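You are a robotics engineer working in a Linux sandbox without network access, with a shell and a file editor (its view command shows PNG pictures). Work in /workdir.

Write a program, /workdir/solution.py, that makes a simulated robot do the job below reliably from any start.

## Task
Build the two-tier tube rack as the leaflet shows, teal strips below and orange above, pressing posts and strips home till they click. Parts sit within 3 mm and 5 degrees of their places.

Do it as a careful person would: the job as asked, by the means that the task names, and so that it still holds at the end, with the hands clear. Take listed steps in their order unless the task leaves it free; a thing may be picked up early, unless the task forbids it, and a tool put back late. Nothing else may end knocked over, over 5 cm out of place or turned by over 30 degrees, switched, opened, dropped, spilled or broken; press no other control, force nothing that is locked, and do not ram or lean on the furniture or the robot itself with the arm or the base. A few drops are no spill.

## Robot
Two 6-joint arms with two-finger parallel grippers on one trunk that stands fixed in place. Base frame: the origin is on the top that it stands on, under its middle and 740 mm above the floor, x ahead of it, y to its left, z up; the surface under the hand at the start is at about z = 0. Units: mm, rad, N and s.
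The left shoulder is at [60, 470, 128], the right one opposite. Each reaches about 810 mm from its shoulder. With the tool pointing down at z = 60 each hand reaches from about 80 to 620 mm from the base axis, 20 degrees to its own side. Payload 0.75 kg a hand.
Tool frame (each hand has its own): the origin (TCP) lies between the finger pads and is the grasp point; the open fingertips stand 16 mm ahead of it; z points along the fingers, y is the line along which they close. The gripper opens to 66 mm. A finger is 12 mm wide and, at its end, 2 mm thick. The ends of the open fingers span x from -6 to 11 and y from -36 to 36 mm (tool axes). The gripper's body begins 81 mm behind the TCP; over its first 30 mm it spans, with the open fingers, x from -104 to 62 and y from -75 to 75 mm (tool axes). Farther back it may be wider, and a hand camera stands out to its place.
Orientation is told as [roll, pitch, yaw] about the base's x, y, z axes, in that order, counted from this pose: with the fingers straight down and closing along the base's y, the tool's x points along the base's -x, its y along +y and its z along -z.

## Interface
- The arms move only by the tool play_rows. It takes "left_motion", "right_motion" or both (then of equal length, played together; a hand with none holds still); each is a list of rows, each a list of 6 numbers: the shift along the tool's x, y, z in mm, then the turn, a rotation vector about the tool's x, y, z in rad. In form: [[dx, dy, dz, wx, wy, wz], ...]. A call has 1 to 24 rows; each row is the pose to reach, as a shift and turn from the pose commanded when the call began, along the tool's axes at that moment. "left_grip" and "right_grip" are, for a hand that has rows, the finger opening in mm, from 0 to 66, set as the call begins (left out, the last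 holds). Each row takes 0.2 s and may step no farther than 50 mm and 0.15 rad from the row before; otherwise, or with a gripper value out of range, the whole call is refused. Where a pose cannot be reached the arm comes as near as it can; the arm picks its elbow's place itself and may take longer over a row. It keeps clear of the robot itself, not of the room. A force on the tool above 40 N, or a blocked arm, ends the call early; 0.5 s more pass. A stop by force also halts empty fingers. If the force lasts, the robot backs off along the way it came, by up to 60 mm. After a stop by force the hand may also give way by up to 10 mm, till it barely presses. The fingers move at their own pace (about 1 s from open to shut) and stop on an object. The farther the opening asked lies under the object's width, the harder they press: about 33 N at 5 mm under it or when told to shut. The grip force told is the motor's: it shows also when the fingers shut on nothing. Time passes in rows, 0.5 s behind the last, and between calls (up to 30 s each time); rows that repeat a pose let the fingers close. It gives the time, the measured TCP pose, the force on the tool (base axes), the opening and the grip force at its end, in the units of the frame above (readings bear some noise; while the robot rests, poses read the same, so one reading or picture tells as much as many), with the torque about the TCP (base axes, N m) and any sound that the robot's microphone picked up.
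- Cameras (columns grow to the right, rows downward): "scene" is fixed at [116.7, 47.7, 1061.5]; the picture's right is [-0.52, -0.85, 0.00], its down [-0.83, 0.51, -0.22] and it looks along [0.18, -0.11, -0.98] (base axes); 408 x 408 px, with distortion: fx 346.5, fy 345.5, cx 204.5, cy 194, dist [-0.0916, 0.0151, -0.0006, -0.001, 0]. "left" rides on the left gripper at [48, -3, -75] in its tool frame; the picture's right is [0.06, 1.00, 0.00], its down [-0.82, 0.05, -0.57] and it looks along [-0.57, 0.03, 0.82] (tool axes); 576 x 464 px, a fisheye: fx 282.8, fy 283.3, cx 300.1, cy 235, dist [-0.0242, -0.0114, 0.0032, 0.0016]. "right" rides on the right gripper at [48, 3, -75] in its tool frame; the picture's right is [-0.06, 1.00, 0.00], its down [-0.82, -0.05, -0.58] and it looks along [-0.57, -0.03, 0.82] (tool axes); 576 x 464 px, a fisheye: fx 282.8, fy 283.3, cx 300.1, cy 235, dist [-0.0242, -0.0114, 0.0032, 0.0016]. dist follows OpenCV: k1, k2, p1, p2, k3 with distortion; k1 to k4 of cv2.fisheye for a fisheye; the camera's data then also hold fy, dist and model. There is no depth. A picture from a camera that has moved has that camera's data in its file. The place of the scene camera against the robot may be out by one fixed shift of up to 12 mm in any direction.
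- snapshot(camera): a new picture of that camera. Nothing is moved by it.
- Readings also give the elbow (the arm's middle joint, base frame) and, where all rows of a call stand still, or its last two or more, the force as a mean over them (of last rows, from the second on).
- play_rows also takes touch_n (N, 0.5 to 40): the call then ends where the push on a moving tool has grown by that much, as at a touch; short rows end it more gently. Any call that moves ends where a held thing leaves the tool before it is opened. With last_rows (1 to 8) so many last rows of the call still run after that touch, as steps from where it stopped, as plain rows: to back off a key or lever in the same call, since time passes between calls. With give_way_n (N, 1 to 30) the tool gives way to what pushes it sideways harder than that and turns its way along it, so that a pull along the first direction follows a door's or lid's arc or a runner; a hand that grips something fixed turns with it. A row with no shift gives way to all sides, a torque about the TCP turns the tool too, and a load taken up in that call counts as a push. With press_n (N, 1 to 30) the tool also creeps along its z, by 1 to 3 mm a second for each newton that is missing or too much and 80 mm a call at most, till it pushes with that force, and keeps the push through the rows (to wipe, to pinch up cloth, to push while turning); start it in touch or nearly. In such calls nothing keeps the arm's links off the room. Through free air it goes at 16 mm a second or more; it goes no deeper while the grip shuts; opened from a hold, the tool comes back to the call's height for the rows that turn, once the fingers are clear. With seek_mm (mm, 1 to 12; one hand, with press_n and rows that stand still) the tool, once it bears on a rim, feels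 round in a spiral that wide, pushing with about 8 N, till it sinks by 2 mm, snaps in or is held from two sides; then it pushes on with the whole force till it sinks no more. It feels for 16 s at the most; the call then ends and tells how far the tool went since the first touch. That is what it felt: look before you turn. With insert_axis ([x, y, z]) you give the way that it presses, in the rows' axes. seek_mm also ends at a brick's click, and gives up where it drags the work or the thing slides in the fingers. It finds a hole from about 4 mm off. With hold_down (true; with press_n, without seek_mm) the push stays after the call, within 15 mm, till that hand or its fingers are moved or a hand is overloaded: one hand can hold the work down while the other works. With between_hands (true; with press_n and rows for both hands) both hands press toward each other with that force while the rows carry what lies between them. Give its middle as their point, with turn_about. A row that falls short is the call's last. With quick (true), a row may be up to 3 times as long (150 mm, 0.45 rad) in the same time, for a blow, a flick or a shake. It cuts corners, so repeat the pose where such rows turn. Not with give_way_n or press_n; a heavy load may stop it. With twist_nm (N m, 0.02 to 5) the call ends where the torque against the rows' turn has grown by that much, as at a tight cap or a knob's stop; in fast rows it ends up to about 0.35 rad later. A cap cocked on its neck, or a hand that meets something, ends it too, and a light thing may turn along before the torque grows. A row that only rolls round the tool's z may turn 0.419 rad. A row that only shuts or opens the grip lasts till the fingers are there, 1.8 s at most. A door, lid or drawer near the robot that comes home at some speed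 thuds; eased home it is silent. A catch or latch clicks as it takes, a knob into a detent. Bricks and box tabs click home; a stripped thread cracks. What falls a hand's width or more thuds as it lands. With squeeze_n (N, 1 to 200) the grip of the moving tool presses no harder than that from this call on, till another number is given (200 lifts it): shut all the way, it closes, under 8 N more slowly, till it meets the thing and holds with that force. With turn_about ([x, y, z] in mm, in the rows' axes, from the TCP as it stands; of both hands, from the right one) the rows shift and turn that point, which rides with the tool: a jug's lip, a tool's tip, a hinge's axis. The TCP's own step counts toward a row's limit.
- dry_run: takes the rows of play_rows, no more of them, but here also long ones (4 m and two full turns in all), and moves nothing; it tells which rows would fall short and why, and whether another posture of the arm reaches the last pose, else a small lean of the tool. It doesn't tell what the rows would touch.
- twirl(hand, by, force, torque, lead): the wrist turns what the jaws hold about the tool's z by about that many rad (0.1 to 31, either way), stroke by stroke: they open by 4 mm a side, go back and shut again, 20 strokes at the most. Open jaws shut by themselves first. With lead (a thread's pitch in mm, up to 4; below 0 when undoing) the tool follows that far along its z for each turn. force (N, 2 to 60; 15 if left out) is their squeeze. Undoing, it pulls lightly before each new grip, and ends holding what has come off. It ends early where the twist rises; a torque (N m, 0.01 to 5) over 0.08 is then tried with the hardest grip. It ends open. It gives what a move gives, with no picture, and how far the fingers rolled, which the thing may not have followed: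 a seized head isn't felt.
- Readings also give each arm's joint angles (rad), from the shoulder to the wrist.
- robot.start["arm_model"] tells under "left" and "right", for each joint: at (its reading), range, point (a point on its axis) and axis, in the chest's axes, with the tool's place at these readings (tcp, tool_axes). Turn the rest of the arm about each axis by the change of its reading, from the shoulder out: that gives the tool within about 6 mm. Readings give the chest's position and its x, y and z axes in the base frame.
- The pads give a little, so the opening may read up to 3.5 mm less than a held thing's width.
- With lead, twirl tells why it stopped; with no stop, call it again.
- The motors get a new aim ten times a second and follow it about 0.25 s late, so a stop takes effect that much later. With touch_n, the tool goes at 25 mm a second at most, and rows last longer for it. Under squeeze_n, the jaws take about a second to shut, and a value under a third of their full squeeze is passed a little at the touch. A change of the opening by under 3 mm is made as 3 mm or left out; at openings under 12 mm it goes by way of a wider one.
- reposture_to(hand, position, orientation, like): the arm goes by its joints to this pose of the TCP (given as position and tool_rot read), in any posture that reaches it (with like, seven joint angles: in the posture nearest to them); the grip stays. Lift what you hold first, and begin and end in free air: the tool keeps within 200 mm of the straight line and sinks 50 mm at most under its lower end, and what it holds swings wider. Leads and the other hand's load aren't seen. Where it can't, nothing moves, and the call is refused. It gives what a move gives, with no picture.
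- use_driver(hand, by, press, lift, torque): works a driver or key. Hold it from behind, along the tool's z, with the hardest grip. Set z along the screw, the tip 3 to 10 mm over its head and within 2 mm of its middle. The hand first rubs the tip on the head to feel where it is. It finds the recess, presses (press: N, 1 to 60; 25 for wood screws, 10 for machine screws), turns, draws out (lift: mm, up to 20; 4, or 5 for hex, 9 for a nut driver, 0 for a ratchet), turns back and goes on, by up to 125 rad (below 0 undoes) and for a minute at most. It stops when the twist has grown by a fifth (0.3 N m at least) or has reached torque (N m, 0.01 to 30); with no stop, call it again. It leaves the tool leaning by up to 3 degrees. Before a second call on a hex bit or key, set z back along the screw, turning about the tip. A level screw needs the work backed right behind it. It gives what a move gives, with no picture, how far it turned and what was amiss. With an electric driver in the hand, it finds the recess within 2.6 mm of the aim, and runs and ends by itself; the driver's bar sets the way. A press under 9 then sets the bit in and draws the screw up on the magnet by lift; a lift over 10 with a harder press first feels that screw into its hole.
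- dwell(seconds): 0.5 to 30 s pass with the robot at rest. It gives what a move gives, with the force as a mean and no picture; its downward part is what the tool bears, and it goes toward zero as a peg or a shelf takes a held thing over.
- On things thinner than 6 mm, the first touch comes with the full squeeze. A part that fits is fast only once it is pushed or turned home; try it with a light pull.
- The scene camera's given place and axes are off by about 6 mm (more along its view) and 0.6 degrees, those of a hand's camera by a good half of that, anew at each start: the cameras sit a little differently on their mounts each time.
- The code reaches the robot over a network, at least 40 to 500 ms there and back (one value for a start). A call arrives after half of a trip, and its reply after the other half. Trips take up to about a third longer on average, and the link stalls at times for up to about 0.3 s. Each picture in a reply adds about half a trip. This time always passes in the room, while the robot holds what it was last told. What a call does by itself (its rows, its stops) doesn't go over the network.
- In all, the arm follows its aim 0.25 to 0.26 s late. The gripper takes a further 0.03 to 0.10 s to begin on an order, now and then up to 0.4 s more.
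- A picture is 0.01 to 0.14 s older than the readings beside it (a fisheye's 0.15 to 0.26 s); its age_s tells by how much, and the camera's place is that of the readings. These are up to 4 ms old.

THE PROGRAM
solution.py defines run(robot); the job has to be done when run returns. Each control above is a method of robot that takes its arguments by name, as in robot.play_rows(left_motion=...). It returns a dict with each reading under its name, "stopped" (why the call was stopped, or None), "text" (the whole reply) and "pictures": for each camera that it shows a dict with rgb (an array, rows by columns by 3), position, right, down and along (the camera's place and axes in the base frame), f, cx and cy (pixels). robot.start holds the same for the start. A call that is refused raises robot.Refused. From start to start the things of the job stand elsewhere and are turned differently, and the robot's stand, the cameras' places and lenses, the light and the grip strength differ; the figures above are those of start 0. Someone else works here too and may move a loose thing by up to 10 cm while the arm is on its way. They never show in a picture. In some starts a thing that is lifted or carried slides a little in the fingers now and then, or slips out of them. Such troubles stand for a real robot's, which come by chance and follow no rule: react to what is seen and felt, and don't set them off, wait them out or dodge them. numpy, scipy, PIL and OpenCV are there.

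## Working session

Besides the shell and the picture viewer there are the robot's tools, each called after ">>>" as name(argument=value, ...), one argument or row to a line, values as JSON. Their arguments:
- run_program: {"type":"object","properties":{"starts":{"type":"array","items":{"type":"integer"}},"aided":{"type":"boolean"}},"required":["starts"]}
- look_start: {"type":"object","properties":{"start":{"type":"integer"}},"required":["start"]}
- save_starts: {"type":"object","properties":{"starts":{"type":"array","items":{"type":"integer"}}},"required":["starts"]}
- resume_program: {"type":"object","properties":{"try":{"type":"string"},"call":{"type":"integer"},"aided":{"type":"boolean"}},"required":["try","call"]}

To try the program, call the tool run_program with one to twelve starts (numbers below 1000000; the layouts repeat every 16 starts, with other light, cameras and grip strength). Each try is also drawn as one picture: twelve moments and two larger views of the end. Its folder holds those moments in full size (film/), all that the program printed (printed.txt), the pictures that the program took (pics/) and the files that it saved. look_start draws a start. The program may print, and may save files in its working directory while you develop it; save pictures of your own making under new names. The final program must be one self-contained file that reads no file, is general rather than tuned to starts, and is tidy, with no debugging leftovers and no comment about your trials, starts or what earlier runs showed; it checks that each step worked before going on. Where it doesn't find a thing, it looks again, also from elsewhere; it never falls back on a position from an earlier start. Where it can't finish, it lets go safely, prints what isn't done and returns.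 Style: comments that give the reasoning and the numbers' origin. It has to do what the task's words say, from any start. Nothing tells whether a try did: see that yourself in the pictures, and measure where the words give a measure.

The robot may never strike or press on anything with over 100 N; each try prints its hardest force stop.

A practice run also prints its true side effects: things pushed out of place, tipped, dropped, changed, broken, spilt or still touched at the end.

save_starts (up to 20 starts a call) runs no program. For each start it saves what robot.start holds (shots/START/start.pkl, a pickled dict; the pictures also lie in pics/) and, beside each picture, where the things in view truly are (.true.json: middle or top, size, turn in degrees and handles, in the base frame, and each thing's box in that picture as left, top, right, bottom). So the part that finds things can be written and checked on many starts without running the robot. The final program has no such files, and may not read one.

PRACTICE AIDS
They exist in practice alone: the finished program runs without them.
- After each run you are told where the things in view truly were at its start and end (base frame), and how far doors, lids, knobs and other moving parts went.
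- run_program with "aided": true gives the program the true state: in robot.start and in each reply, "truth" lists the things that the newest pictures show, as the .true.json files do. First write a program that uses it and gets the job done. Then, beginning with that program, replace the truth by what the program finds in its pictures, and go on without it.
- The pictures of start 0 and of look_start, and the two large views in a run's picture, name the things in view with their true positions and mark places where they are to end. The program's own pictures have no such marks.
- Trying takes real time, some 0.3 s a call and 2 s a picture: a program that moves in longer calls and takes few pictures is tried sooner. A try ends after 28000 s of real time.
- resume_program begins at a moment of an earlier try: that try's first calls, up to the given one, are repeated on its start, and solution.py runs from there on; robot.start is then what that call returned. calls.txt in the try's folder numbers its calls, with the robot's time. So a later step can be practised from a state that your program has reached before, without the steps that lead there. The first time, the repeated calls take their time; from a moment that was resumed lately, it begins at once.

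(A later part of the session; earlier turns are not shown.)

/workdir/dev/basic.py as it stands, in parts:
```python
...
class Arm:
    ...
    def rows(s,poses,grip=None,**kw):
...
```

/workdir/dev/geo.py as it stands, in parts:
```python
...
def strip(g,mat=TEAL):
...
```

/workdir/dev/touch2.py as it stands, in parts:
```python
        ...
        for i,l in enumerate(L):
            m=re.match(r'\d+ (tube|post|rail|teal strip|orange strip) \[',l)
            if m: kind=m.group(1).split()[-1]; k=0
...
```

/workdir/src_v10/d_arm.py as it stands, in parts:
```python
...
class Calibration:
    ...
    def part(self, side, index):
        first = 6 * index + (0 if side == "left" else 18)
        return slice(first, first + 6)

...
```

```bash
cd /workdir && cat src/d_arm.py
```

```text
# ---------------------------------------------------------------- the arms
# Six joints: waist, shoulder (from upright), elbow (from stretched), forearm roll, wrist pitch, wrist roll.
# Lengths and ranges come from the robot's arm model; the ranges are kept clear of the stops, of the
# stretched elbow and of the straight wrist, where small moves of the tool need large ones of the joints.

UPPER_ARM, FOREARM, HAND = 305.9, 300.0, 199.8
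ARM_KINK = 0.1974       # the upper arm is L-shaped: its chord leans this much at a reading of 0
JOINT_LOW = np.array([-2.2, -1.2, 0.36, -1.9, 0.25, -2.9])
JOINT_HIGH = np.array([2.2, 1.33, 2.6, 1.9, 2.08, 2.9])
COMMAND_LOW, COMMAND_HIGH = JOINT_LOW - [0.1, 0.1, 0.16, 0.1, 0.15, 0.1], JOINT_HIGH + 0.08
DOWN = np.diag([-1.0, 1.0, -1.0])       # the tool's axes at roll = pitch = yaw = 0
SIGN = {"left": 1, "right": -1}
SHOULDER, SINK_STEP = np.eye(6)[1], 0.0065
BEARING = 12.0      # N upward: more than the joints' friction shows, so the hand stands on something


def shoulder_of(side):
    return np.array([60.0, 470.0 * SIGN[side], 128.0])


def chain(shoulder, q):
    """The elbow, the wrist, the joints' axes and the tool's pose."""
    waist = rot_z(q[0])
    upper, fore = waist @ rot_y(q[1]), waist @ rot_y(q[1] + q[2])
    hand = fore @ rot_z(q[3]) @ rot_y(q[4]) @ rot_z(q[5])
    elbow = shoulder + UPPER_ARM * upper[:, 2]
    wrist = elbow + FOREARM * fore[:, 2]
    axes = np.array([Z, waist[:, 1], waist[:, 1], fore[:, 2], (fore @ rot_z(q[3]))[:, 1], hand[:, 2]])
    return elbow, wrist, axes, pose(wrist + HAND * hand[:, 2], hand)


def tool_at(shoulder, q):
    return chain(shoulder, q)[3]


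def jacobian(shoulder, q, point):
    """How a point carried by the tool shifts and how the tool turns with each joint, in base axes."""
    elbow, wrist, axes, _ = chain(shoulder, q)
    return np.r_[np.cross(axes, point - np.array([shoulder, shoulder, elbow, wrist, wrist, wrist])).T, axes.T]


def joints_for(shoulder, T):
    """The elbow-up joint angles for a tool pose, or for many; out of reach, the elbow comes out stretched."""
    wrist = T[..., :3, 3] - HAND * T[..., :3, 2] - shoulder
    x, y, z = np.moveaxis(wrist, -1, 0)
    cosine = (x * x + y * y + z * z - UPPER_ARM ** 2 - FOREARM ** 2) / (2 * UPPER_ARM * FOREARM)
    elbow = np.arccos(np.clip(cosine, -1, 1))
    waist = np.arctan2(y, x)
    lean = np.arctan2(np.hypot(x, y), z) - np.arctan2(FOREARM * np.sin(elbow), UPPER_ARM + FOREARM * np.cos(elbow))
    along, across = pointing(waist, lean + elbow), pointing(waist + np.pi / 2, np.pi / 2 + 0 * waist)
    M = np.stack([np.cross(across, along), across, along], -2) @ T[..., :3, :3]
    return np.stack([waist, lean, elbow, np.arctan2(M[..., 1, 2], M[..., 0, 2]),
                     np.arccos(np.clip(M[..., 2, 2], -1, 1)), np.arctan2(M[..., 2, 1], -M[..., 2, 0])], -1)


def pointing(azimuth, lean):
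    return np.stack([np.cos(azimuth) * np.sin(lean), np.sin(azimuth) * np.sin(lean), np.cos(lean)], -1)


def between(A, B, share):
    """A pose on the straight way from A to B."""
    return nudged(A, share * step_to(A, B))


class Calibration:
    """A Kalman filter for what the motors' readings leave out, and for where the rack stands.

    Each arm has six joint offsets, a fixed error at the tool, and a further one that drifts as the arm
    travels. Every picture of the rack measures the camera against the rack and so corrects them all.
    """

    OFFSETS = np.array([0.02, 0.025, 0.03, 0.04, 0.05, 0.05])       # "mostly 2 to 6 degrees" in all
    FIXED = np.array([1.5, 1.0, 1.5, 0.005, 0.005, 0.005])          # the camera mount's turn is about 0.3 degrees
    DRIFT = np.array([0.9, 0.9, 0.9, 0.003, 0.003, 0.003])          # what a fit of the above leaves over
    RACK = slice(36, 39)

    def __init__(self):
        self.state = np.zeros(39)
        self.cov = spread(*np.tile(np.r_[self.OFFSETS, self.FIXED, self.DRIFT], 2), 15, 15, 0.04)

    def part(self, side, index):
        first = 6 * index + (0 if side == "left" else 18)
        return slice(first, first + 6)

    def offsets(self, side):
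        return self.state[self.part(side, 0)]

    def tool_error(self, side):
        return nudged(np.eye(4), self.state[self.part(side, 1)] + self.state[self.part(side, 2)])

    @property
    def rack(self):
        x, y, yaw = self.state[self.RACK]
        return pose((x, y, 0), rot_z(yaw))

    def set_rack(self, place, sigmas):
        self.state[self.RACK] = place[0, 3], place[1, 3], np.arctan2(place[1, 0], place[0, 0])
        self.cov[self.RACK] = self.cov[:, self.RACK] = 0
        self.loosen_rack(sigmas)

    def loosen_rack(self, sigmas):
        self.cov[self.RACK, self.RACK] += spread(*sigmas)

    def travelled(self, side, distance):
        kept, drift = np.exp(-distance / 400), self.part(side, 2)
        self.state[drift] *= kept
        self.cov[drift] *= kept
        self.cov[:, drift] *= kept
        self.cov[drift, drift] += spread(*self.DRIFT) * (1 - kept ** 2)

    def sensitivity(self, arm, q, with_rack):
        """How the state moves the arm's camera, as a step along the camera's axes."""
        tool = arm.true_pose(q)
        camera = tool @ arm.mount
        back = np.kron(np.eye(2), camera[:3, :3].T)

        def carried_by(T):
            axes = T[:3, :3].T
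            return back @ np.block([[axes.T, np.cross(axes, camera[:3, 3] - T[:3, 3]).T], [np.zeros((3, 3)), axes.T]])

        H = np.zeros((6, 39))
        H[:, self.part(arm.side, 0)] = back @ jacobian(arm.shoulder, q + self.offsets(arm.side), camera[:3, 3])
        H[:, self.part(arm.side, 1)] = H[:, self.part(arm.side, 2)] = carried_by(tool)
        if with_rack:
            H[:, self.RACK] = -carried_by(pose(self.rack[:3, 3]))[:, [0, 1, 5]]
        return H

    def camera_cov(self, arm, q, with_rack):
        H = self.sensitivity(arm, q, with_rack)
        return H @ self.cov @ H.T + spread(0.15, 0.15, 0.15, 0.0007, 0.0007, 0.0007)    # the readings' noise

    def learn(self, arm, q, camera, cov):
        """Takes over a camera pose (against the rack) that was fitted with camera_cov as its prior."""
        prior = self.camera_cov(arm, q, True)
        gain = self.cov @ self.sensitivity(arm, q, True).T @ np.linalg.inv(prior)
        self.state = self.state + gain @ step_to(arm.true_pose(q) @ arm.mount, camera)
        self.cov = self.cov + gain @ (cov - prior) @ gain.T


class Setback(Exception):
    """Something went wrong that another attempt may put right."""


class Arm:
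    """Moves one arm by its joint readings, making up for the joints' sag and friction.

    A joint comes to rest at command + sag - friction * direction; both are estimated from every move.
    """

    FRICTION = np.array([0.0045, 0.013, 0.012, 0.003, 0.003, 0.003])    # half the dead band at a reversal
    STIFFNESS = np.array([43e3, 265e3, 227e3, 100e3, 80e3, 10e3])        # N mm/rad: torque readings against lag

    def __init__(self, robot, side, calibration):
        self.robot, self.side, self.calibration = robot, side, calibration
        self.shoulder = shoulder_of(side)
        self.clicked = False
        self.wall = 110.0 if side == "right" else np.inf    # from the shoulder; the survey measures it
        self.note(robot.start)
        self.command, self.load = self.q.copy(), None       # the load's place is in tool axes
        self.direction, self.white = np.zeros(6), np.zeros(2)
        self.play = np.column_stack([[0, 0.012, 0.007, 0, 0, 0], self.FRICTION])
        self.play_cov = np.array([spread(0.006, 0.3 * f) for f in self.FRICTION])
        self.lens = Picture(robot.start["pictures"][side])
        self.mount = self.read_mount = inverse(self.read_pose(robot.start)) @ self.lens.place
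        self.mount_support = 0.4
        self.find_fingers(self.lens)

    def read_pose(self, reply):
        return pose(reply[self.side + "_position"],
                    Rotation.from_euler("xyz", reply[self.side + "_tool_rot"]).as_matrix() @ DOWN)

    def note(self, reply):
        self.reply = reply
        # The pose and the joint angles are read with noise of their own, about 0.2 mm each: take the mean.
        k, angles = -SIGN[self.side], np.array(reply[self.side + "_joint angles"])[[0, 1, 3, 4, 5, 6]]
        by_angles = angles * [k, 1, 1, k, 1, k] + [0, ARM_KINK, -ARM_KINK, 0, 0, 0]
        by_pose = joints_for(self.shoulder, self.read_pose(reply))
        self.q = (by_angles + by_pose) / 2 if np.abs(by_pose - by_angles).max() < 0.02 else by_angles
        self.opening = reply[self.side + "_grip_width"]
        self.force = np.array(reply[self.side + "_ft_force"], float)
        self.clicked |= "heard: snap" in reply.get("text", "")

    def true_pose(self, q=None):
        q = self.q if q is None else q
        return tool_at(self.shoulder, q + self.calibration.offsets(self.side)) @ self.calibration.tool_error(self.side)

    def joints(self, T):
        """The readings at which the tool truly has this pose."""
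        flange = T @ inverse(self.calibration.tool_error(self.side))
        return joints_for(self.shoulder, flange) - self.calibration.offsets(self.side)

    def elbow_room(self, q):
        """A folded arm's upper link, 100 mm wide, sticks out backward: it nears the wall as the waist turns inward."""
        lean, inward = q[..., 1] - ARM_KINK, -SIGN[self.side] * q[..., 0]
        return self.wall - (20 * np.cos(lean) - 300 * np.sin(lean)) * np.sin(inward) - 50 * np.abs(np.cos(inward))

    def off_wall(self, q):
        """The upper link brought forward till it is clear of the wall; the hand keeps its direction and rises."""
        while self.elbow_room(q) < 0 and q[1] < ARM_KINK:
            q = q + [0, 0.01, -0.01, 0, 0, 0]
        return q

    def slack(self, q):
        """How far the joints are from the nearest end of their ranges, or from the wall, in rad."""
        return np.minimum(np.minimum(q - JOINT_LOW, JOINT_HIGH - q).min(-1), self.elbow_room(q) / 100)

    def take_command(self):
        """Rows count from the commanded pose, which no reading tells; a move to a stated pose makes it known."""
        for rise in (0, 15, 40):        # it is refused close to the robot's own body
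            readings = self.joints(shifted(self.true_pose(), rise * Z))
            self.command = np.clip(readings - self.play[:, 0], COMMAND_LOW, COMMAND_HIGH)
            T = tool_at(self.shoulder, self.command)
            try:
                return self.note(self.robot.reposture_to(
                    hand=self.side, position=T[:3, 3].tolist(), like=list(self.reply[self.side + "_joint angles"]),
                    orientation=Rotation.from_matrix(T[:3, :3] @ DOWN).as_euler("xyz").tolist()))
            except self.robot.Refused:
                self.command = self.q - self.play[:, 0]

    def send(self, commands, grip=None, **options):
        """Plays commanded joint angles as rows, split where a row would be too long. False if they fell short."""
        way, last = [], self.command
        for q in np.clip(commands, COMMAND_LOW, COMMAND_HIGH):
            way += list(self.in_rows(last, q, 46, 0.14))
            last = q
        if grip is not None:
            options[self.side + "_grip"] = float(grip)
        for first in range(0, len(way), 24):
            chunk, start, before = way[first:first + 24], tool_at(self.shoulder, self.command), self.q
            options[self.side + "_motion"] = [step_to(start, tool_at(self.shoulder, q)).tolist() for q in chunk]
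            self.note(self.robot.play_rows(**options))
            self.calibration.travelled(self.side, np.abs(self.q - before) @ [400, 500, 400, 150, 200, 150])
            self.command = chunk[-1]
            if self.reply["stopped"]:
                self.command = self.q.copy()
                raise Setback(self.reply["stopped"])
            if self.load and self.opening < 5:
                raise Setback("the part has slipped out of the fingers")
            if "out of reach" in self.reply["text"]:
                self.take_command()
                return False
        return True

    def follow(self, targets, grip=None, hold=0, free=True, **options):
        """Leads the readings through the targets. A joint that hardly has to move is left to its friction."""
        commands, before, last = [], self.q, self.q
        for q in targets:
            self.direction = np.sign(q - last) * (np.abs(q - last) > 0.0008)
            last = np.where(self.direction != 0, q, last)
            commands.append(last - self.play[:, 0] + self.direction * self.play[:, 1])
        done = self.send(commands + commands[-1:] * hold, grip, **options)
        if done and free:
            self.learn_play(self.direction != 0, self.q - before)
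        return done

    def learn_play(self, driven, moved):
        for j in np.flatnonzero(driven):
            # The sag goes with the posture. A joint that stuck shows only that its friction is at least the lag.
            self.play_cov[j, 0, 0] += min(0.02 * np.abs(moved[[1, 2, j]]).sum(), 0.006) ** 2 + 0.0007 ** 2
            stuck = 0.0015 * (abs(moved[j]) < 0.0007)
            h = np.array([1, -self.direction[j]])
            gain = self.play_cov[j] @ h / (h @ self.play_cov[j] @ h + 0.0013 ** 2)
            self.play[j] += gain * (self.q[j] - self.command[j] - stuck * self.direction[j] - h @ self.play[j])
            self.play_cov[j] -= np.outer(gain, h @ self.play_cov[j])

    def in_rows(self, start, goal, shift, turn):
        """Joint angles up to the goal, all turning evenly, in as few rows as keep within this shift and turn."""
        for count in range(1, 120):
            way = np.linspace(start, goal, count + 1)
            poses = [tool_at(self.shoulder, q) for q in way]
            steps = (step_to(a, b) for a, b in zip(poses, poses[1:]))
            if all(np.linalg.norm(s[:3]) < shift and np.linalg.norm(s[3:]) < turn for s in steps):
                break
        return way[1:]

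    def swing_way(self, start, goal):
        return [self.off_wall(q) for q in self.in_rows(start, goal, 42, 0.13)]

    def line(self, T, pace=25.0, **options):
        """Straight to a true pose, by `pace` mm a row."""
        start = self.true_pose()
        step = step_to(start, T)
        count = int(max(np.linalg.norm(step[:3]), 300 * np.linalg.norm(step[3:])) / pace) + 1
        return self.follow([self.joints(between(start, T, (i + 1) / count)) for i in range(count)], **options)

    def settle(self, T, points, tolerance, tries=5, most_force=np.inf):
        """Corrects till the given points of the tool's frame are within tolerance (per base axis) of their aims."""
        for attempt in range(tries + 1):
            miss = apply(T, points) - apply(self.true_pose(), points)
            if np.linalg.norm(miss / tolerance, axis=1).max() < 1:
                return True
            if attempt == tries or self.force[2] > most_force or not self.line(T, hold=1):
                return False

    def poised(self, q):
        """The command that leaves the joints at these readings, the shoulder just about to move down."""
        return q - self.play[:, 0] + SHOULDER * self.play[1, 1]

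    def rates(self, point):
        """How a point (base axes) that the tool carries moves with each joint."""
        return jacobian(self.shoulder, self.q + self.calibration.offsets(self.side), point)[:3]

    def sink(self, point, most):
        """Lowers a point (base axes) till it meets something, by `most` mm at the most.

        The shoulder moves alone: were the other joints driven too, they would push the hand aside once it is
        stopped. A step is about 3 mm, and a touch ends with a push of 3 to 8 N.
        """
        rest, drop = self.q, -self.rates(point)[2]
        for count in range(1, int(most / drop[1] / SINK_STEP) + 2):
            before = self.q
            self.send([self.poised(rest) + SHOULDER * SINK_STEP * count] * 2)
            say("        sink", round(drop @ (self.q - before), 1), round(drop[1] * SINK_STEP, 1), self.force[2])
            # The first step may be spent on taking up the friction.
            if count > 1 and drop @ (self.q - before) < 0.4 * drop[1] * SINK_STEP or self.clicked:
                return

    def press(self, point, home, most, deepest):
        """Presses a point of the tool's frame straight down, harder and harder up to `most` N, and eases off again.

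        It ends at a click, or where the point gives way: `deepest` mm under its home, or 10 mm aside. Gives how far
        from its home the point was then. The joints are springs: each is commanded past its reading by its share
        of the load, so the hand stays put.
        """
        rest, give = self.poised(self.q), -self.rates(home)[2] / self.STIFFNESS
        for force in range(8, most + 1, 4):
            self.send(rest + np.outer([force - 2, force, force], give))
            off = apply(self.true_pose(), point) - home
            say("      press", force, off, self.force, self.clicked)
            if self.clicked or np.linalg.norm(self.force) > 33 or off[2] < -deepest or np.abs(off[:2]).max() > 10:
                break
        self.send(rest + np.outer(np.linspace(force, 0, 4)[1:], give))
        say("      eased", self.force, self.clicked, self.opening)
        return off

    def grip(self, opening, rows=1, **options):
        return self.send([self.command] * rows, opening, **options)

    def snapshot(self):
        data = self.robot.snapshot(camera=self.side)["pictures"][self.side]
        if self.mount_support < 0.85 and not self.load:
            self.find_fingers(Picture(data))
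        return Shot(data, self)

    def find_fingers(self, picture):
        """The camera sits several mm off its stated place; the best picture of the fingers tells by how much."""
        body = Body(fingers(self.opening), inverse(self.read_mount), spread(4, 4, 4, 0.005, 0.005, 0.005), carried=True)
        align(picture, np.eye(4), np.zeros((6, 6)), [body], searches=3)
        if body.support > self.mount_support:
            self.mount, self.mount_support = inverse(body.place), body.support
```

```bash
cd /workdir && cat > dev/part.py <<'E'
# part.py RUN LEAST : the touches of the parts that needed at least so many
import sys,re
out=[];n=0
def flush():
    if n>=int(sys.argv[2]): print('\n'.join(out))
for l in open(f'/workdir/runs/{sys.argv[1]}/debug.txt'):
    l=re.sub(r'np.float64|array|[(),]','',l); l=re.sub(r' +',' ',l).strip().replace('[ ','[')
    if re.match(r'\d+ (tube|post|rail|teal strip|orange strip) \[',l) or 'end cpu' in l: flush(); out=[l[:130]]; n=0; loads=0; continue
    w=l.split()
    if len(w)<2: continue
    if w[1]=='down': n+=1; out[-1]+=' | '+l[len(w[0])+6:]
    elif w[1]=='over': out.append(w[0]+' '+l[l.index(']')+2:])
    elif w[1]=='load' and (n==0 or 'SLID' in l): out.append(l[:140])
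    elif w[1] in('closed','at','eased'): out.append(l[:90])
E
python3 dev/part.py 028_start113 11; python3 dev/part.py 028_start107 13
```

```text
392 post [0. 0.] right [330.9 -480.1 70.9] cost 0.0 seat [-105. -87. 71.] grasp [1. 0. -0.2] [-51.3 0. 4.5]
398 at grasp [1.1 -0.2 -0.7] [0.9 1.9 2.8] 25.5
399 closed 11.1 33.0 [1.2 -0.9 -1.3]
403 load 32 0.66 26 [0.3 0.1 0.2 -0. -0.2 0.2] 32 0.69 26 [0.5 0.1 0.2 -0. -0.2 0.2]
405 load 32 0.62 25 [0. -0. 0.1 -0. -0. 0. ] 32 0.75 26 [-1.3 0. -0.1 -0. -0.2 0. ]
407 load 32 0.69 27 [-0.1 0. -0. -0. 0. 0. ] 32 0.78 30 [-1.2 0. -0.2 0. -0. 0. ]
412 [-1.7 -0.2 23.6] | [-0.3 -1.2 19.7] [-0.3 -0.4 2. ]
418 [1.1 -1.4 25.9] | [1.1 0.1 22.6] [-0.9 -0.5 2.4]
426 [0.7 -1.5 25.3] | [0.2 -0.7 21. ] [-4. -3.1 0.1]
433 [1.6 1. 26. ] | [1. 0.5 20.7] [-10.9 -10.2 -0.2]
441 [-1.9 -0.8 26.2] | [-0.8 -1.8 19.2] [2.4 2.5 5.3]
449 [2.5 -1.9 23.8] | [3.1 -2. 21.3] [-11.1 -10.1 -0.7]
455 [-0.1 2. 25.4] | [1. 1.6 20.4] [1.3 1.8 4.3]
461 [-1. -3.4 25.6] | [0.4 -4.4 20.3] [-6.4 -5.2 3.3]
472 [5.7 -0.8 26.5] | [6.2 -1.4 19.7] [-6.6 -5.7 1.8]
484 [-1.7 0.1 25.9] | [-2.4 0.6 19.9] [-0.8 -0.3 4.5]
495 [0.7 -2.2 26.7] | [-1.9 0.1 1.4] [2.2 1.7 5.3]
507 eased [-13.3 -13.1 -2.7] True 11.4
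549 rail [0.2 0. ] left [433.4 278.4 0.3] cost 0.0 seat [105. 0. 118.] grasp [0. 0. -1.] [3.3 0. 19. ]
556 at grasp [-0.6 0.5 0.2] [-8.3 5.3 0.1] 33.3
557 closed 19.2 33.1 [-0.3 0.2 0.4]
560 load 88 0.61 41 [-1.1 0. -4.1 -1.3 2. -0.2] 89 0.78 48 [0.6 -0. -9.2 -0.9 -0.5 -0.1]
562 load 88 0.66 47 [0. 0. -0. -0. -0. -0.] 90 0.69 42 [1.8 -0. -5. -0.2 -2.2 -0. ]
564 load 91 0.7 53 [0. -0. -0.1 -0. 0.1 -0. ] 92 0.76 46 [2. 0. -5.1 -0.1 -2.5 -0. ]
569 [-0.5 -0. 24.6] [0.5 -0. 24.7] | [-0.9 -0.9 21.1] [0. -0.9 21.1] [-1.9 3.4 6.3]
580 [0.1 -0.4 22.9] [0.2 -0.4 23.5] | [0. -0.9 9.7] [0.2 -0.9 6.7] [-3.6 5.1 0. ]
589 [-0.1 -0.6 25. ] [-0.1 -0.6 24.7] | [-0.5 -1.7 23.7] [-0.2 -1.7 24. ] [-6. 8.7 1.5]
599 [1.4 1.6 23.8] [-0.4 1.6 23.7] | [1.4 -0.3 21.2] [0.7 -0.3 20.9] [0.1 0.2 5.7]
609 [-1.3 -0.7 22.9] [-0.7 -0.7 23.9] | [-0.9 -1. 22.7] [-0.4 -1. 23.7] [-5.7 7.8 1.2]
618 [0.9 -0.8 23.6] [0.9 -0.8 23.4] | [0.1 -2.1 9.9] [-0.4 -2.1 6.4] [-1.2 1.6 3.1]
632 [-2. 3.1 25.2] [-2.6 3.1 25.2] | [-2.5 2.5 23.8] [-3. 2.5 23.6] [0. -0.9 8.7]
639 [-1. -2.3 22. ] [-0.5 -2.3 21.4] | [-0.3 -2.3 18.8] [-0. -2.3 16.7] [-1.6 2.4 3.6]
646 [2.9 0.8 22.7] [3. 0.8 23.2] | [2. 0.5 11.4] [2.6 0.5 8.2] [-2.1 1.5 3.7]
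660 [-1.3 -0.8 23.3] [-0.6 -0.8 24.2] | [-0.3 -0.7 19.3] [0. -0.7 19.1] [-5.1 7.7 1.1]
670 [0.8 -1.4 22. ] [0.5 -1.4 22. ] | [0.5 -1.8 19. ] [0. -1.8 18.3] [0.8 -0.9 3.6]
680 [2. 1.4 23.1] [2.7 1.4 23.1] | [1.2 1. 18.2] [2.5 1. 17.1] [2.5 1.8 3.5]
687 load SLID 84 0.49 29 [0.2 0. -0.2 0. -0.1 0. ] 86 0.65 42 [2.3 0.1 -5. 0. -2.6 -0.1]
696 [1.6 0.4 20.6] [0.9 0.4 21.1] | [1. 0.2 3.1] [0.2 0.2 -0.9] [-6.8 6.1 -1. ]
707 eased [-4.4 4.2 -0.9] False 18.6
353 post [0. 0. 0.5] right [486.5 -515.4 70.9] cost 1.0 seat [105. 87. 71.] grasp [1. 0. -0.3] [-50.6 0. 5.3]
359 at grasp [-0.2 -0.2 -0. ] [-0.2 -1.7 3.8] 26.0
360 closed 11.2 33.4 [-0.1 -0.2 -0.1]
363 load SLID 32 0.34 15 [-0.4 0. -0.8 0. 0.1 0.2] 32 0.59 21 [-3.5 0.2 -1.1 -0. -0. 0.1]
365 load 32 0.53 21 [0. -0.1 0.2 0. -0.1 -0.1] 32 0.62 23 [0.1 -0.2 0.6 0. -0.5 -0.2]
367 load 32 0.56 20 [-0. -0.1 0.2 0. -0.2 -0.1] 26 0.5 17 [5.3 0. 0.6 -0. 0.1 -0. ]
372 [1.2 0. 27.1] | [3.3 -2. 27.1] [-0.2 1.6 6.9]
380 [0.7 -0.1 26.6] | [2.4 -1.3 27. ] [-0.1 -2.1 7.4]
390 [0.5 -0.8 27. ] | [1.3 -1.1 26.5] [-0.7 -3.4 8.3]
400 [2.7 -0.7 26.8] | [5. -2.1 26.7] [1.2 3.6 12.9]
410 [-0.2 0.3 26.7] | [2.3 -1.3 26.8] [-1.2 -5.6 11.3]
417 [3. -1.5 27.3] | [5.6 -3.7 26.8] [-2.6 -9.4 10.1]
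427 [0.2 1.3 27.4] | [1.1 0.6 26.9] [-0.9 -8.7 12.4]
437 [2.2 -2.5 27.1] | [2.9 -3.8 27. ] [-2.3 -8. 13.9]
447 [3.2 -0.6 26.6] | [5.2 -2.8 26.1] [-1. -8.3 13. ]
452 load SLID 32 0.38 13 [-0.6 -0. 0.5 0. -0.2 -0. ] 32 0.62 23 [-0.9 -0. 1.1 0. 0.2 -0. ]
457 [0.6 1.9 27.1] | [2.4 -1.5 26.3] [-1.9 -6.1 14.6]
462 load SLID 32 0.19 8 [0.4 -0. -0.3 0. 0.3 -0. ] 32 0.53 20 [-1.9 -0. -1.3 0. -0.4 -0. ]
467 [4.3 -5.6 27.6] | [5.8 -6. 27.5] [-1.2 -8. 16.7]
472 load SLID 32 0.38 13 [-1. -0. 0.8 0. -0.6 -0. ] 32 0.56 22 [5.7 -0. 2.2 0. 0.1 -0. ]
477 [-0.2 5.2 21.8] | [3.2 3.3 21.7] [2.4 3.3 18.2]
485 load SLID 32 0.44 13 [-0.2 -0. 0.2 0. -0.2 -0. ] 32 0.53 19 [-5.2 0. 0.2 0. -0.7 0. ]
492 [0.7 -1.5 22.7] | [-0.6 -1.5 8. ] [1.9 5.5 6.9]
501 eased [-2.6 -9.4 1.9] True 11.2
615 rail [3.] right [429. -292.3 -0.2] cost 3.0 seat [-105. 0. 118.] grasp [0. 0. -1.] [3.3 0. 19. ]
624 at grasp [0.2 -0. -0.2] [0.3 0.7 3.1] 33.0
625 closed 19.5 33.1 [0.4 -0.3 -0.6]
628 load 93 0.58 38 [-0.2 -0.1 -0.8 -0.9 -0.5 -0. ] 92 0.59 40 [1. -0. -0.2 0.1 -1.8 -0.4]
630 load 97 0.55 40 [-0.1 0.1 0. 0.2 0.1 0. ] 97 0.55 40 [-0. 0.1 0.2 0.2 0.1 0. ]
632 load 96 0.54 38 [-0. -0. 0. -0. 0.1 0. ] 94 0.49 36 [0.5 -0. 0.5 -0. -0.1 -0. ]
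634 [-0.3 0.7 22.5] [-0.4 0.7 22.8] | [-0.1 1.2 11.2] [-0.4 1.2 14.4] [-3.2 -3.2 0.4]
642 [-0.4 -0.3 23.6] [0.4 -0.3 23.2] | [0.1 -0.4 19.6] [0.2 -0.4 19.9] [-1.2 -1.7 4.4]
649 [-0.6 -1.2 23.5] [-0.2 -1.2 23.2] | [0.2 -1.9 16.7] [1. -1.9 17.8] [-1.8 -3. 6.6]
657 [0.4 0.8 22.9] [0.8 0.8 23.2] | [0.4 1.6 13.4] [-0.2 1.6 16.3] [-2.9 -4.5 4.4]
666 [-1.7 -0.3 24. ] [-2.3 -0.3 23.5] | [-0.6 0.4 12. ] [-1.3 0.4 14.6] [-0.1 -0.4 3.4]
673 [1.9 -0.4 23. ] [1.7 -0.4 23.4] | [1.3 0.1 18.3] [1.1 0.1 20.1] [-5.5 -6.2 1.3]
682 [-0.7 1.7 23. ] [-0.5 1.7 22.5] | [-1. 0.9 9.5] [-0.8 0.9 11.8] [-0.5 -1. 3.6]
690 [-1. -2.6 23.9] [-1. -2.6 23.8] | [-0.8 -2.4 16.1] [-0.7 -2.4 17.7] [-4.5 -5.2 3.3]
698 [2.5 0.4 23.2] [2.6 0.4 22.6] | [3. -0.2 18.7] [3.1 -0.2 18.8] [-1.1 -0.8 3.1]
706 [-2.9 1.3 22.4] [-2.3 1.3 22. ] | [-2.3 0.3 13.9] [-1.4 0.3 15.2] [-5.5 -4.9 0.4]
714 [0.5 -2.1 23.2] [0.5 -2.1 23.3] | [1.5 -2.5 18.3] [1.3 -2.5 19.4] [-2. -1.5 1.1]
719 [1.2 3.1 22.5] [1.1 3.1 22.5] | [1.2 3.4 17.4] [0.9 3.4 18.5] [-0.4 -2. 3.4]
734 [0.3 -0.9 23.3] [1. -0.9 23. ] | [-0.4 -0.2 15.1] [-0.1 -0.2 17.1] [-5.5 -6.1 1.4]
740 [-0.6 -0.1 23.8] [0.4 -0.1 23.8] | [-1.3 0.4 14. ] [-0.8 0.4 16.2] [-2.9 -3.2 4.9]
750 [0.1 -1.4 23. ] [0. -1.4 22.4] | [-0.1 -0.8 15.4] [-0.2 -0.8 17. ] [-4.8 -5.3 1.5]
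757 [0.4 1.5 23.1] [0.3 1.5 23. ] | [0.5 0.6 16. ] [1.1 0.5 17.7] [-5. -6.6 2.8]
767 [-1.8 -0.8 22.9] [-1.8 -0.8 22.5] | [-1.1 -0.3 4.7] [-1.6 -0.3 8.6] [-3.1 -2.5 3.2]
777 eased [-5.1 -4.3 -4. ] False 19.0
```

```bash
cd /workdir && cat > dev/t_slid.py <<'E'
import re,glob,numpy as np,collections
N=collections.Counter()
for d in sorted(glob.glob('/workdir/runs/02[678]_start*')):
    kind=None; first=False; L=open(d+'/debug.txt').read().split('\n'); rows=[]
    for l in L:
        m=re.match(r'\d+ (tube|post|rail|teal strip|orange strip) \[',l)
        if m: kind=m.group(1); rows.append(None)
        elif re.match(r'\d+ +load',l):
            v=[float(x) for x in re.findall(r'-?\d+\.?\d*',l.replace('float64',''))]
            rows.append((kind,'SLID' in l,v[0],np.array(v[1:10]),np.array(v[10:19])))
    for i,r in enumerate(rows):
        if not r: continue
        kind,slid,n,a,b=r; N[kind]+=1
        new=b[1]>0.5 and b[1]*b[2]>1.25*a[1]*a[2]+2 and b[2]>a[2]
        if new and not slid and np.abs(a[3:]-b[3:]).max()>0.8:
            nxt=rows[i+1] if i+1<len(rows) else None
            print(d[-3:],int(n),kind,a[:3],b[:3],(b-a)[3:].round(1),'next',None if not nxt else (nxt[1],(nxt[4][3:]).round(1)))
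print(N)
E
python3 dev/t_slid.py | sed 's/  */ /g'; python3 - <<'E'
import re,glob,numpy as np,collections
H=collections.defaultdict(list)
for d in sorted(glob.glob('/workdir/runs/02[678]_start*')):
    for l in open(d+'/debug.txt'):
        m=re.match(r'\d+ (tube|post|rail|teal strip|orange strip) \[',l)
        if m: kind=m.group(1).split()[-1]; H[kind].append([d[-3:],l.split()[0]])
        elif re.match(r'\d+ +down ',l):
            v=[float(x) for x in re.findall(r'-?\d+\.?\d*',l)][1:-3]; H[kind][-1].append(np.mean(v[2::3]))
for k,e in (('post',20),('rail',18),('strip',9)):
    h=np.array([x for r in H[k] for x in r[2:]]); print(k,dict(zip(range(-4,30,2),np.histogram(h,np.arange(-4,31,2))[0].tolist())))
    for r in H[k]:
        x=np.array(r[2:])
        if len(x)>1 and (np.minimum(x[1:],x[:-1])>e+2.5).any(): print('  ',r[:2],x.round().astype(int))
E
```

```text
t54 276 teal strip [70. 0.4 27. ] [70. 0.56 28. ] [ 0. -0.6 -0.1 -2.8 0. 0. ] next None
t54 811 tube [72. 0.46 17. ] [74. 0.62 19. ] [ 0.6 0. -4.6 0. -2.2 0. ] next None
t60 340 post [32. 0.5 21. ] [32. 0.66 23. ] [-1.3 0. 0.1 -0.1 0.1 0. ] next (False, array([-0.6, 0.1, 0.4, -0. , -0.2, 0.1]))
t73 316 post [32. 0.59 21. ] [32. 0.75 26. ] [ 0.8 -0.1 1.1 0. -1.3 -0.1] next (False, array([ 0.8, -0.1, -0.4, 0. , 0.7, -0.1]))
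t87 157 tube [72. 0.4 14. ] [72. 0.54 17. ] [ 0.3 -0.2 -2.5 0.1 -1.3 0.1] next (False, array([ 0.7, -0. , 0.6, 0. , 0.3, -0. ]))
101 218 tube [71. 0.46 12. ] [68. 0.6 15. ] [-1.9 0.2 -0.1 0. -0.7 0. ] next None
102 95 tube [59. 0.47 13. ] [59. 0.68 16. ] [ 0.1 0. 3. 0. 1.5 -0. ] next None
102 1429 tube [70. 0.47 14. ] [72. 0.65 16. ] [ 1.7 0.4 -5.6 0.1 -2.5 -0.1] next (False, array([ 2.3, 0.2, -7.1, 0.1, -3.2, -0.1]))
102 1495 tube [67. 0.54 13. ] [70. 0.7 16. ] [ 2.4 0.4 -5.9 0.3 -2.1 -0.2] next (False, array([-0.4, -0.1, 4.1, -0. , 2. , 0. ]))
103 170 tube [67. 0.49 14. ] [68. 0.65 17. ] [-0.9 0. -2.7 0. -1.8 0. ] next None
t98 424 post [32. 0.5 21. ] [32. 0.62 25. ] [-4.2 0.1 -1.1 0. -0.4 -0. ] next (False, array([-4.4, 0. , -1.1, 0. , -0.5, 0. ]))
t98 426 post [32. 0.47 21. ] [32. 0.62 26. ] [-4.7 0. -1.2 0. -0.5 0. ] next None
t99 889 tube [71. 0.35 12. ] [71. 0.63 16. ] [ 2. -0.2 -5.1 -0.1 -2.1 0. ] next (False, array([ 1.9, -0.1, -5.4, -0. , -2.8, -0. ]))
102 93 tube [74. 0.5 17. ] [75. 0.72 19. ] [ 0. 0. -5.3 0. -2.8 0. ] next None
102 153 tube [67. 0.49 15. ] [67. 0.66 17. ] [ 0.2 0. -7.1 0. -3.8 -0. ] next None
102 432 post [32. 0.53 22. ] [32. 0.66 26. ] [ 1. 0. 0.3 0. 0.2 -0. ] next (False, array([-3.2, 0. , -0.8, -0. , -0.3, 0. ]))
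106 691 tube [70. 0.33 10. ] [67. 0.63 11. ] [-0.4 -0.2 2.8 0. 1.3 -0.4] next (False, array([-0.6, 0. , -0.8, 0. , -0.7, -0. ]))
107 204 tube [69. 0.33 11. ] [69. 0.51 15. ] [ 1.4 0. -4.3 0.1 -2. -0. ] next None
107 385 post [32. 0.47 17. ] [32. 0.59 22. ] [-1.1 -0.1 1.5 0. -1.6 -0.1] next (False, array([-1.3, -0. , -1.9, 0. , 1.1, -0. ]))
107 928 tube [70. 0.59 16. ] [73. 0.75 19. ] [ 2. -0.3 -6. 0. -2.5 0.2] next (False, array([-0.1, 0. , -0.6, 0. , -0.6, -0. ]))
108 365 post [32. 0.44 21. ] [32. 0.59 26. ] [-3.6 0. -0.8 -0. -0.3 0. ] next (False, array([ 2.1, -0. , 0.4, 0. , 0.2, -0. ]))
109 220 teal strip [81. 0.46 32. ] [82. 0.77 37. ] [ 1.3 0. -2. -0.2 0. 0. ] next (True, array([ 1.1, -0. , -1.9, -0.3, 0.1, 0. ]))
110 92 tube [67. 0.72 17. ] [67. 0.85 21. ] [ 0.4 -0. 3.6 0. 2. 0. ] next None
111 84 tube [72. 0.68 20. ] [73. 0.84 23. ] [0.9 0. 3.2 0. 2. 0. ] next None
111 344 post [32. 0.56 25. ] [32. 0.69 29. ] [-1. 0. 3.6 -0. -3.1 0. ] next (False, array([-0.7, 0.1, 1.1, -0. , -0.8, 0.1]))
111 750 tube [61. 0.52 15. ] [62. 0.68 18. ] [-0.8 -0. 3. -0. 1.3 0. ] next None
112 681 tube [87. 0.46 11. ] [84. 0.65 16. ] [-0.8 -0.1 -0.5 -0.1 3.5 0.2] next (False, array([-1.3, 0. , -2.9, 0. , 2.3, -0.1]))
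113 560 rail [88. 0.61 41. ] [89. 0.78 48. ] [ 1.7 -0. -5.1 0.4 -2.5 0.1] next (False, array([ 1.8, -0. , -5. , -0.2, -2.2, -0. ]))
t94 514 post [32. 0.53 22. ] [32. 0.66 26. ] [2.4 0. 0.5 0. 0.2 0. ] next (False, array([2.6, 0. , 0.6, 0. , 0.2, 0. ]))
Counter({'tube': 641, 'post': 550, 'rail': 418, 'teal strip': 296, 'orange strip': 257})
post {-4: 0, -2: 0, 0: 33, 2: 37, 4: 11, 6: 11, 8: 8, 10: 12, 12: 3, 14: 8, 16: 16, 18: 51, 20: 64, 22: 17, 24: 3, 26: 11, 28: 0}
   ['t99', '307'] [19 23 25 20 20 20 19 19 20 20 20 20  1]
   ['107', '353'] [27 27 26 27 27 27 27 27 26 26 28 22  8]
rail {-4: 1, -2: 8, 0: 13, 2: 27, 4: 11, 6: 10, 8: 18, 10: 16, 12: 24, 14: 33, 16: 57, 18: 30, 20: 12, 22: 6, 24: 0, 26: 0, 28: 0}
   ['102', '1116'] [14 19 21 14 22 16 17 17 17 16 17 21 16 18 17 16 23 21 17 15 16 23 16 17]
   ['113', '549'] [21  8 24 21 23  8 24 18 10 19 19 18  1]
strip {-4: 0, -2: 0, 0: 64, 2: 50, 4: 10, 6: 47, 8: 94, 10: 17, 12: 2, 14: 0, 16: 0, 18: 0, 20: 0, 22: 0, 24: 0, 26: 0, 28: 0}
```

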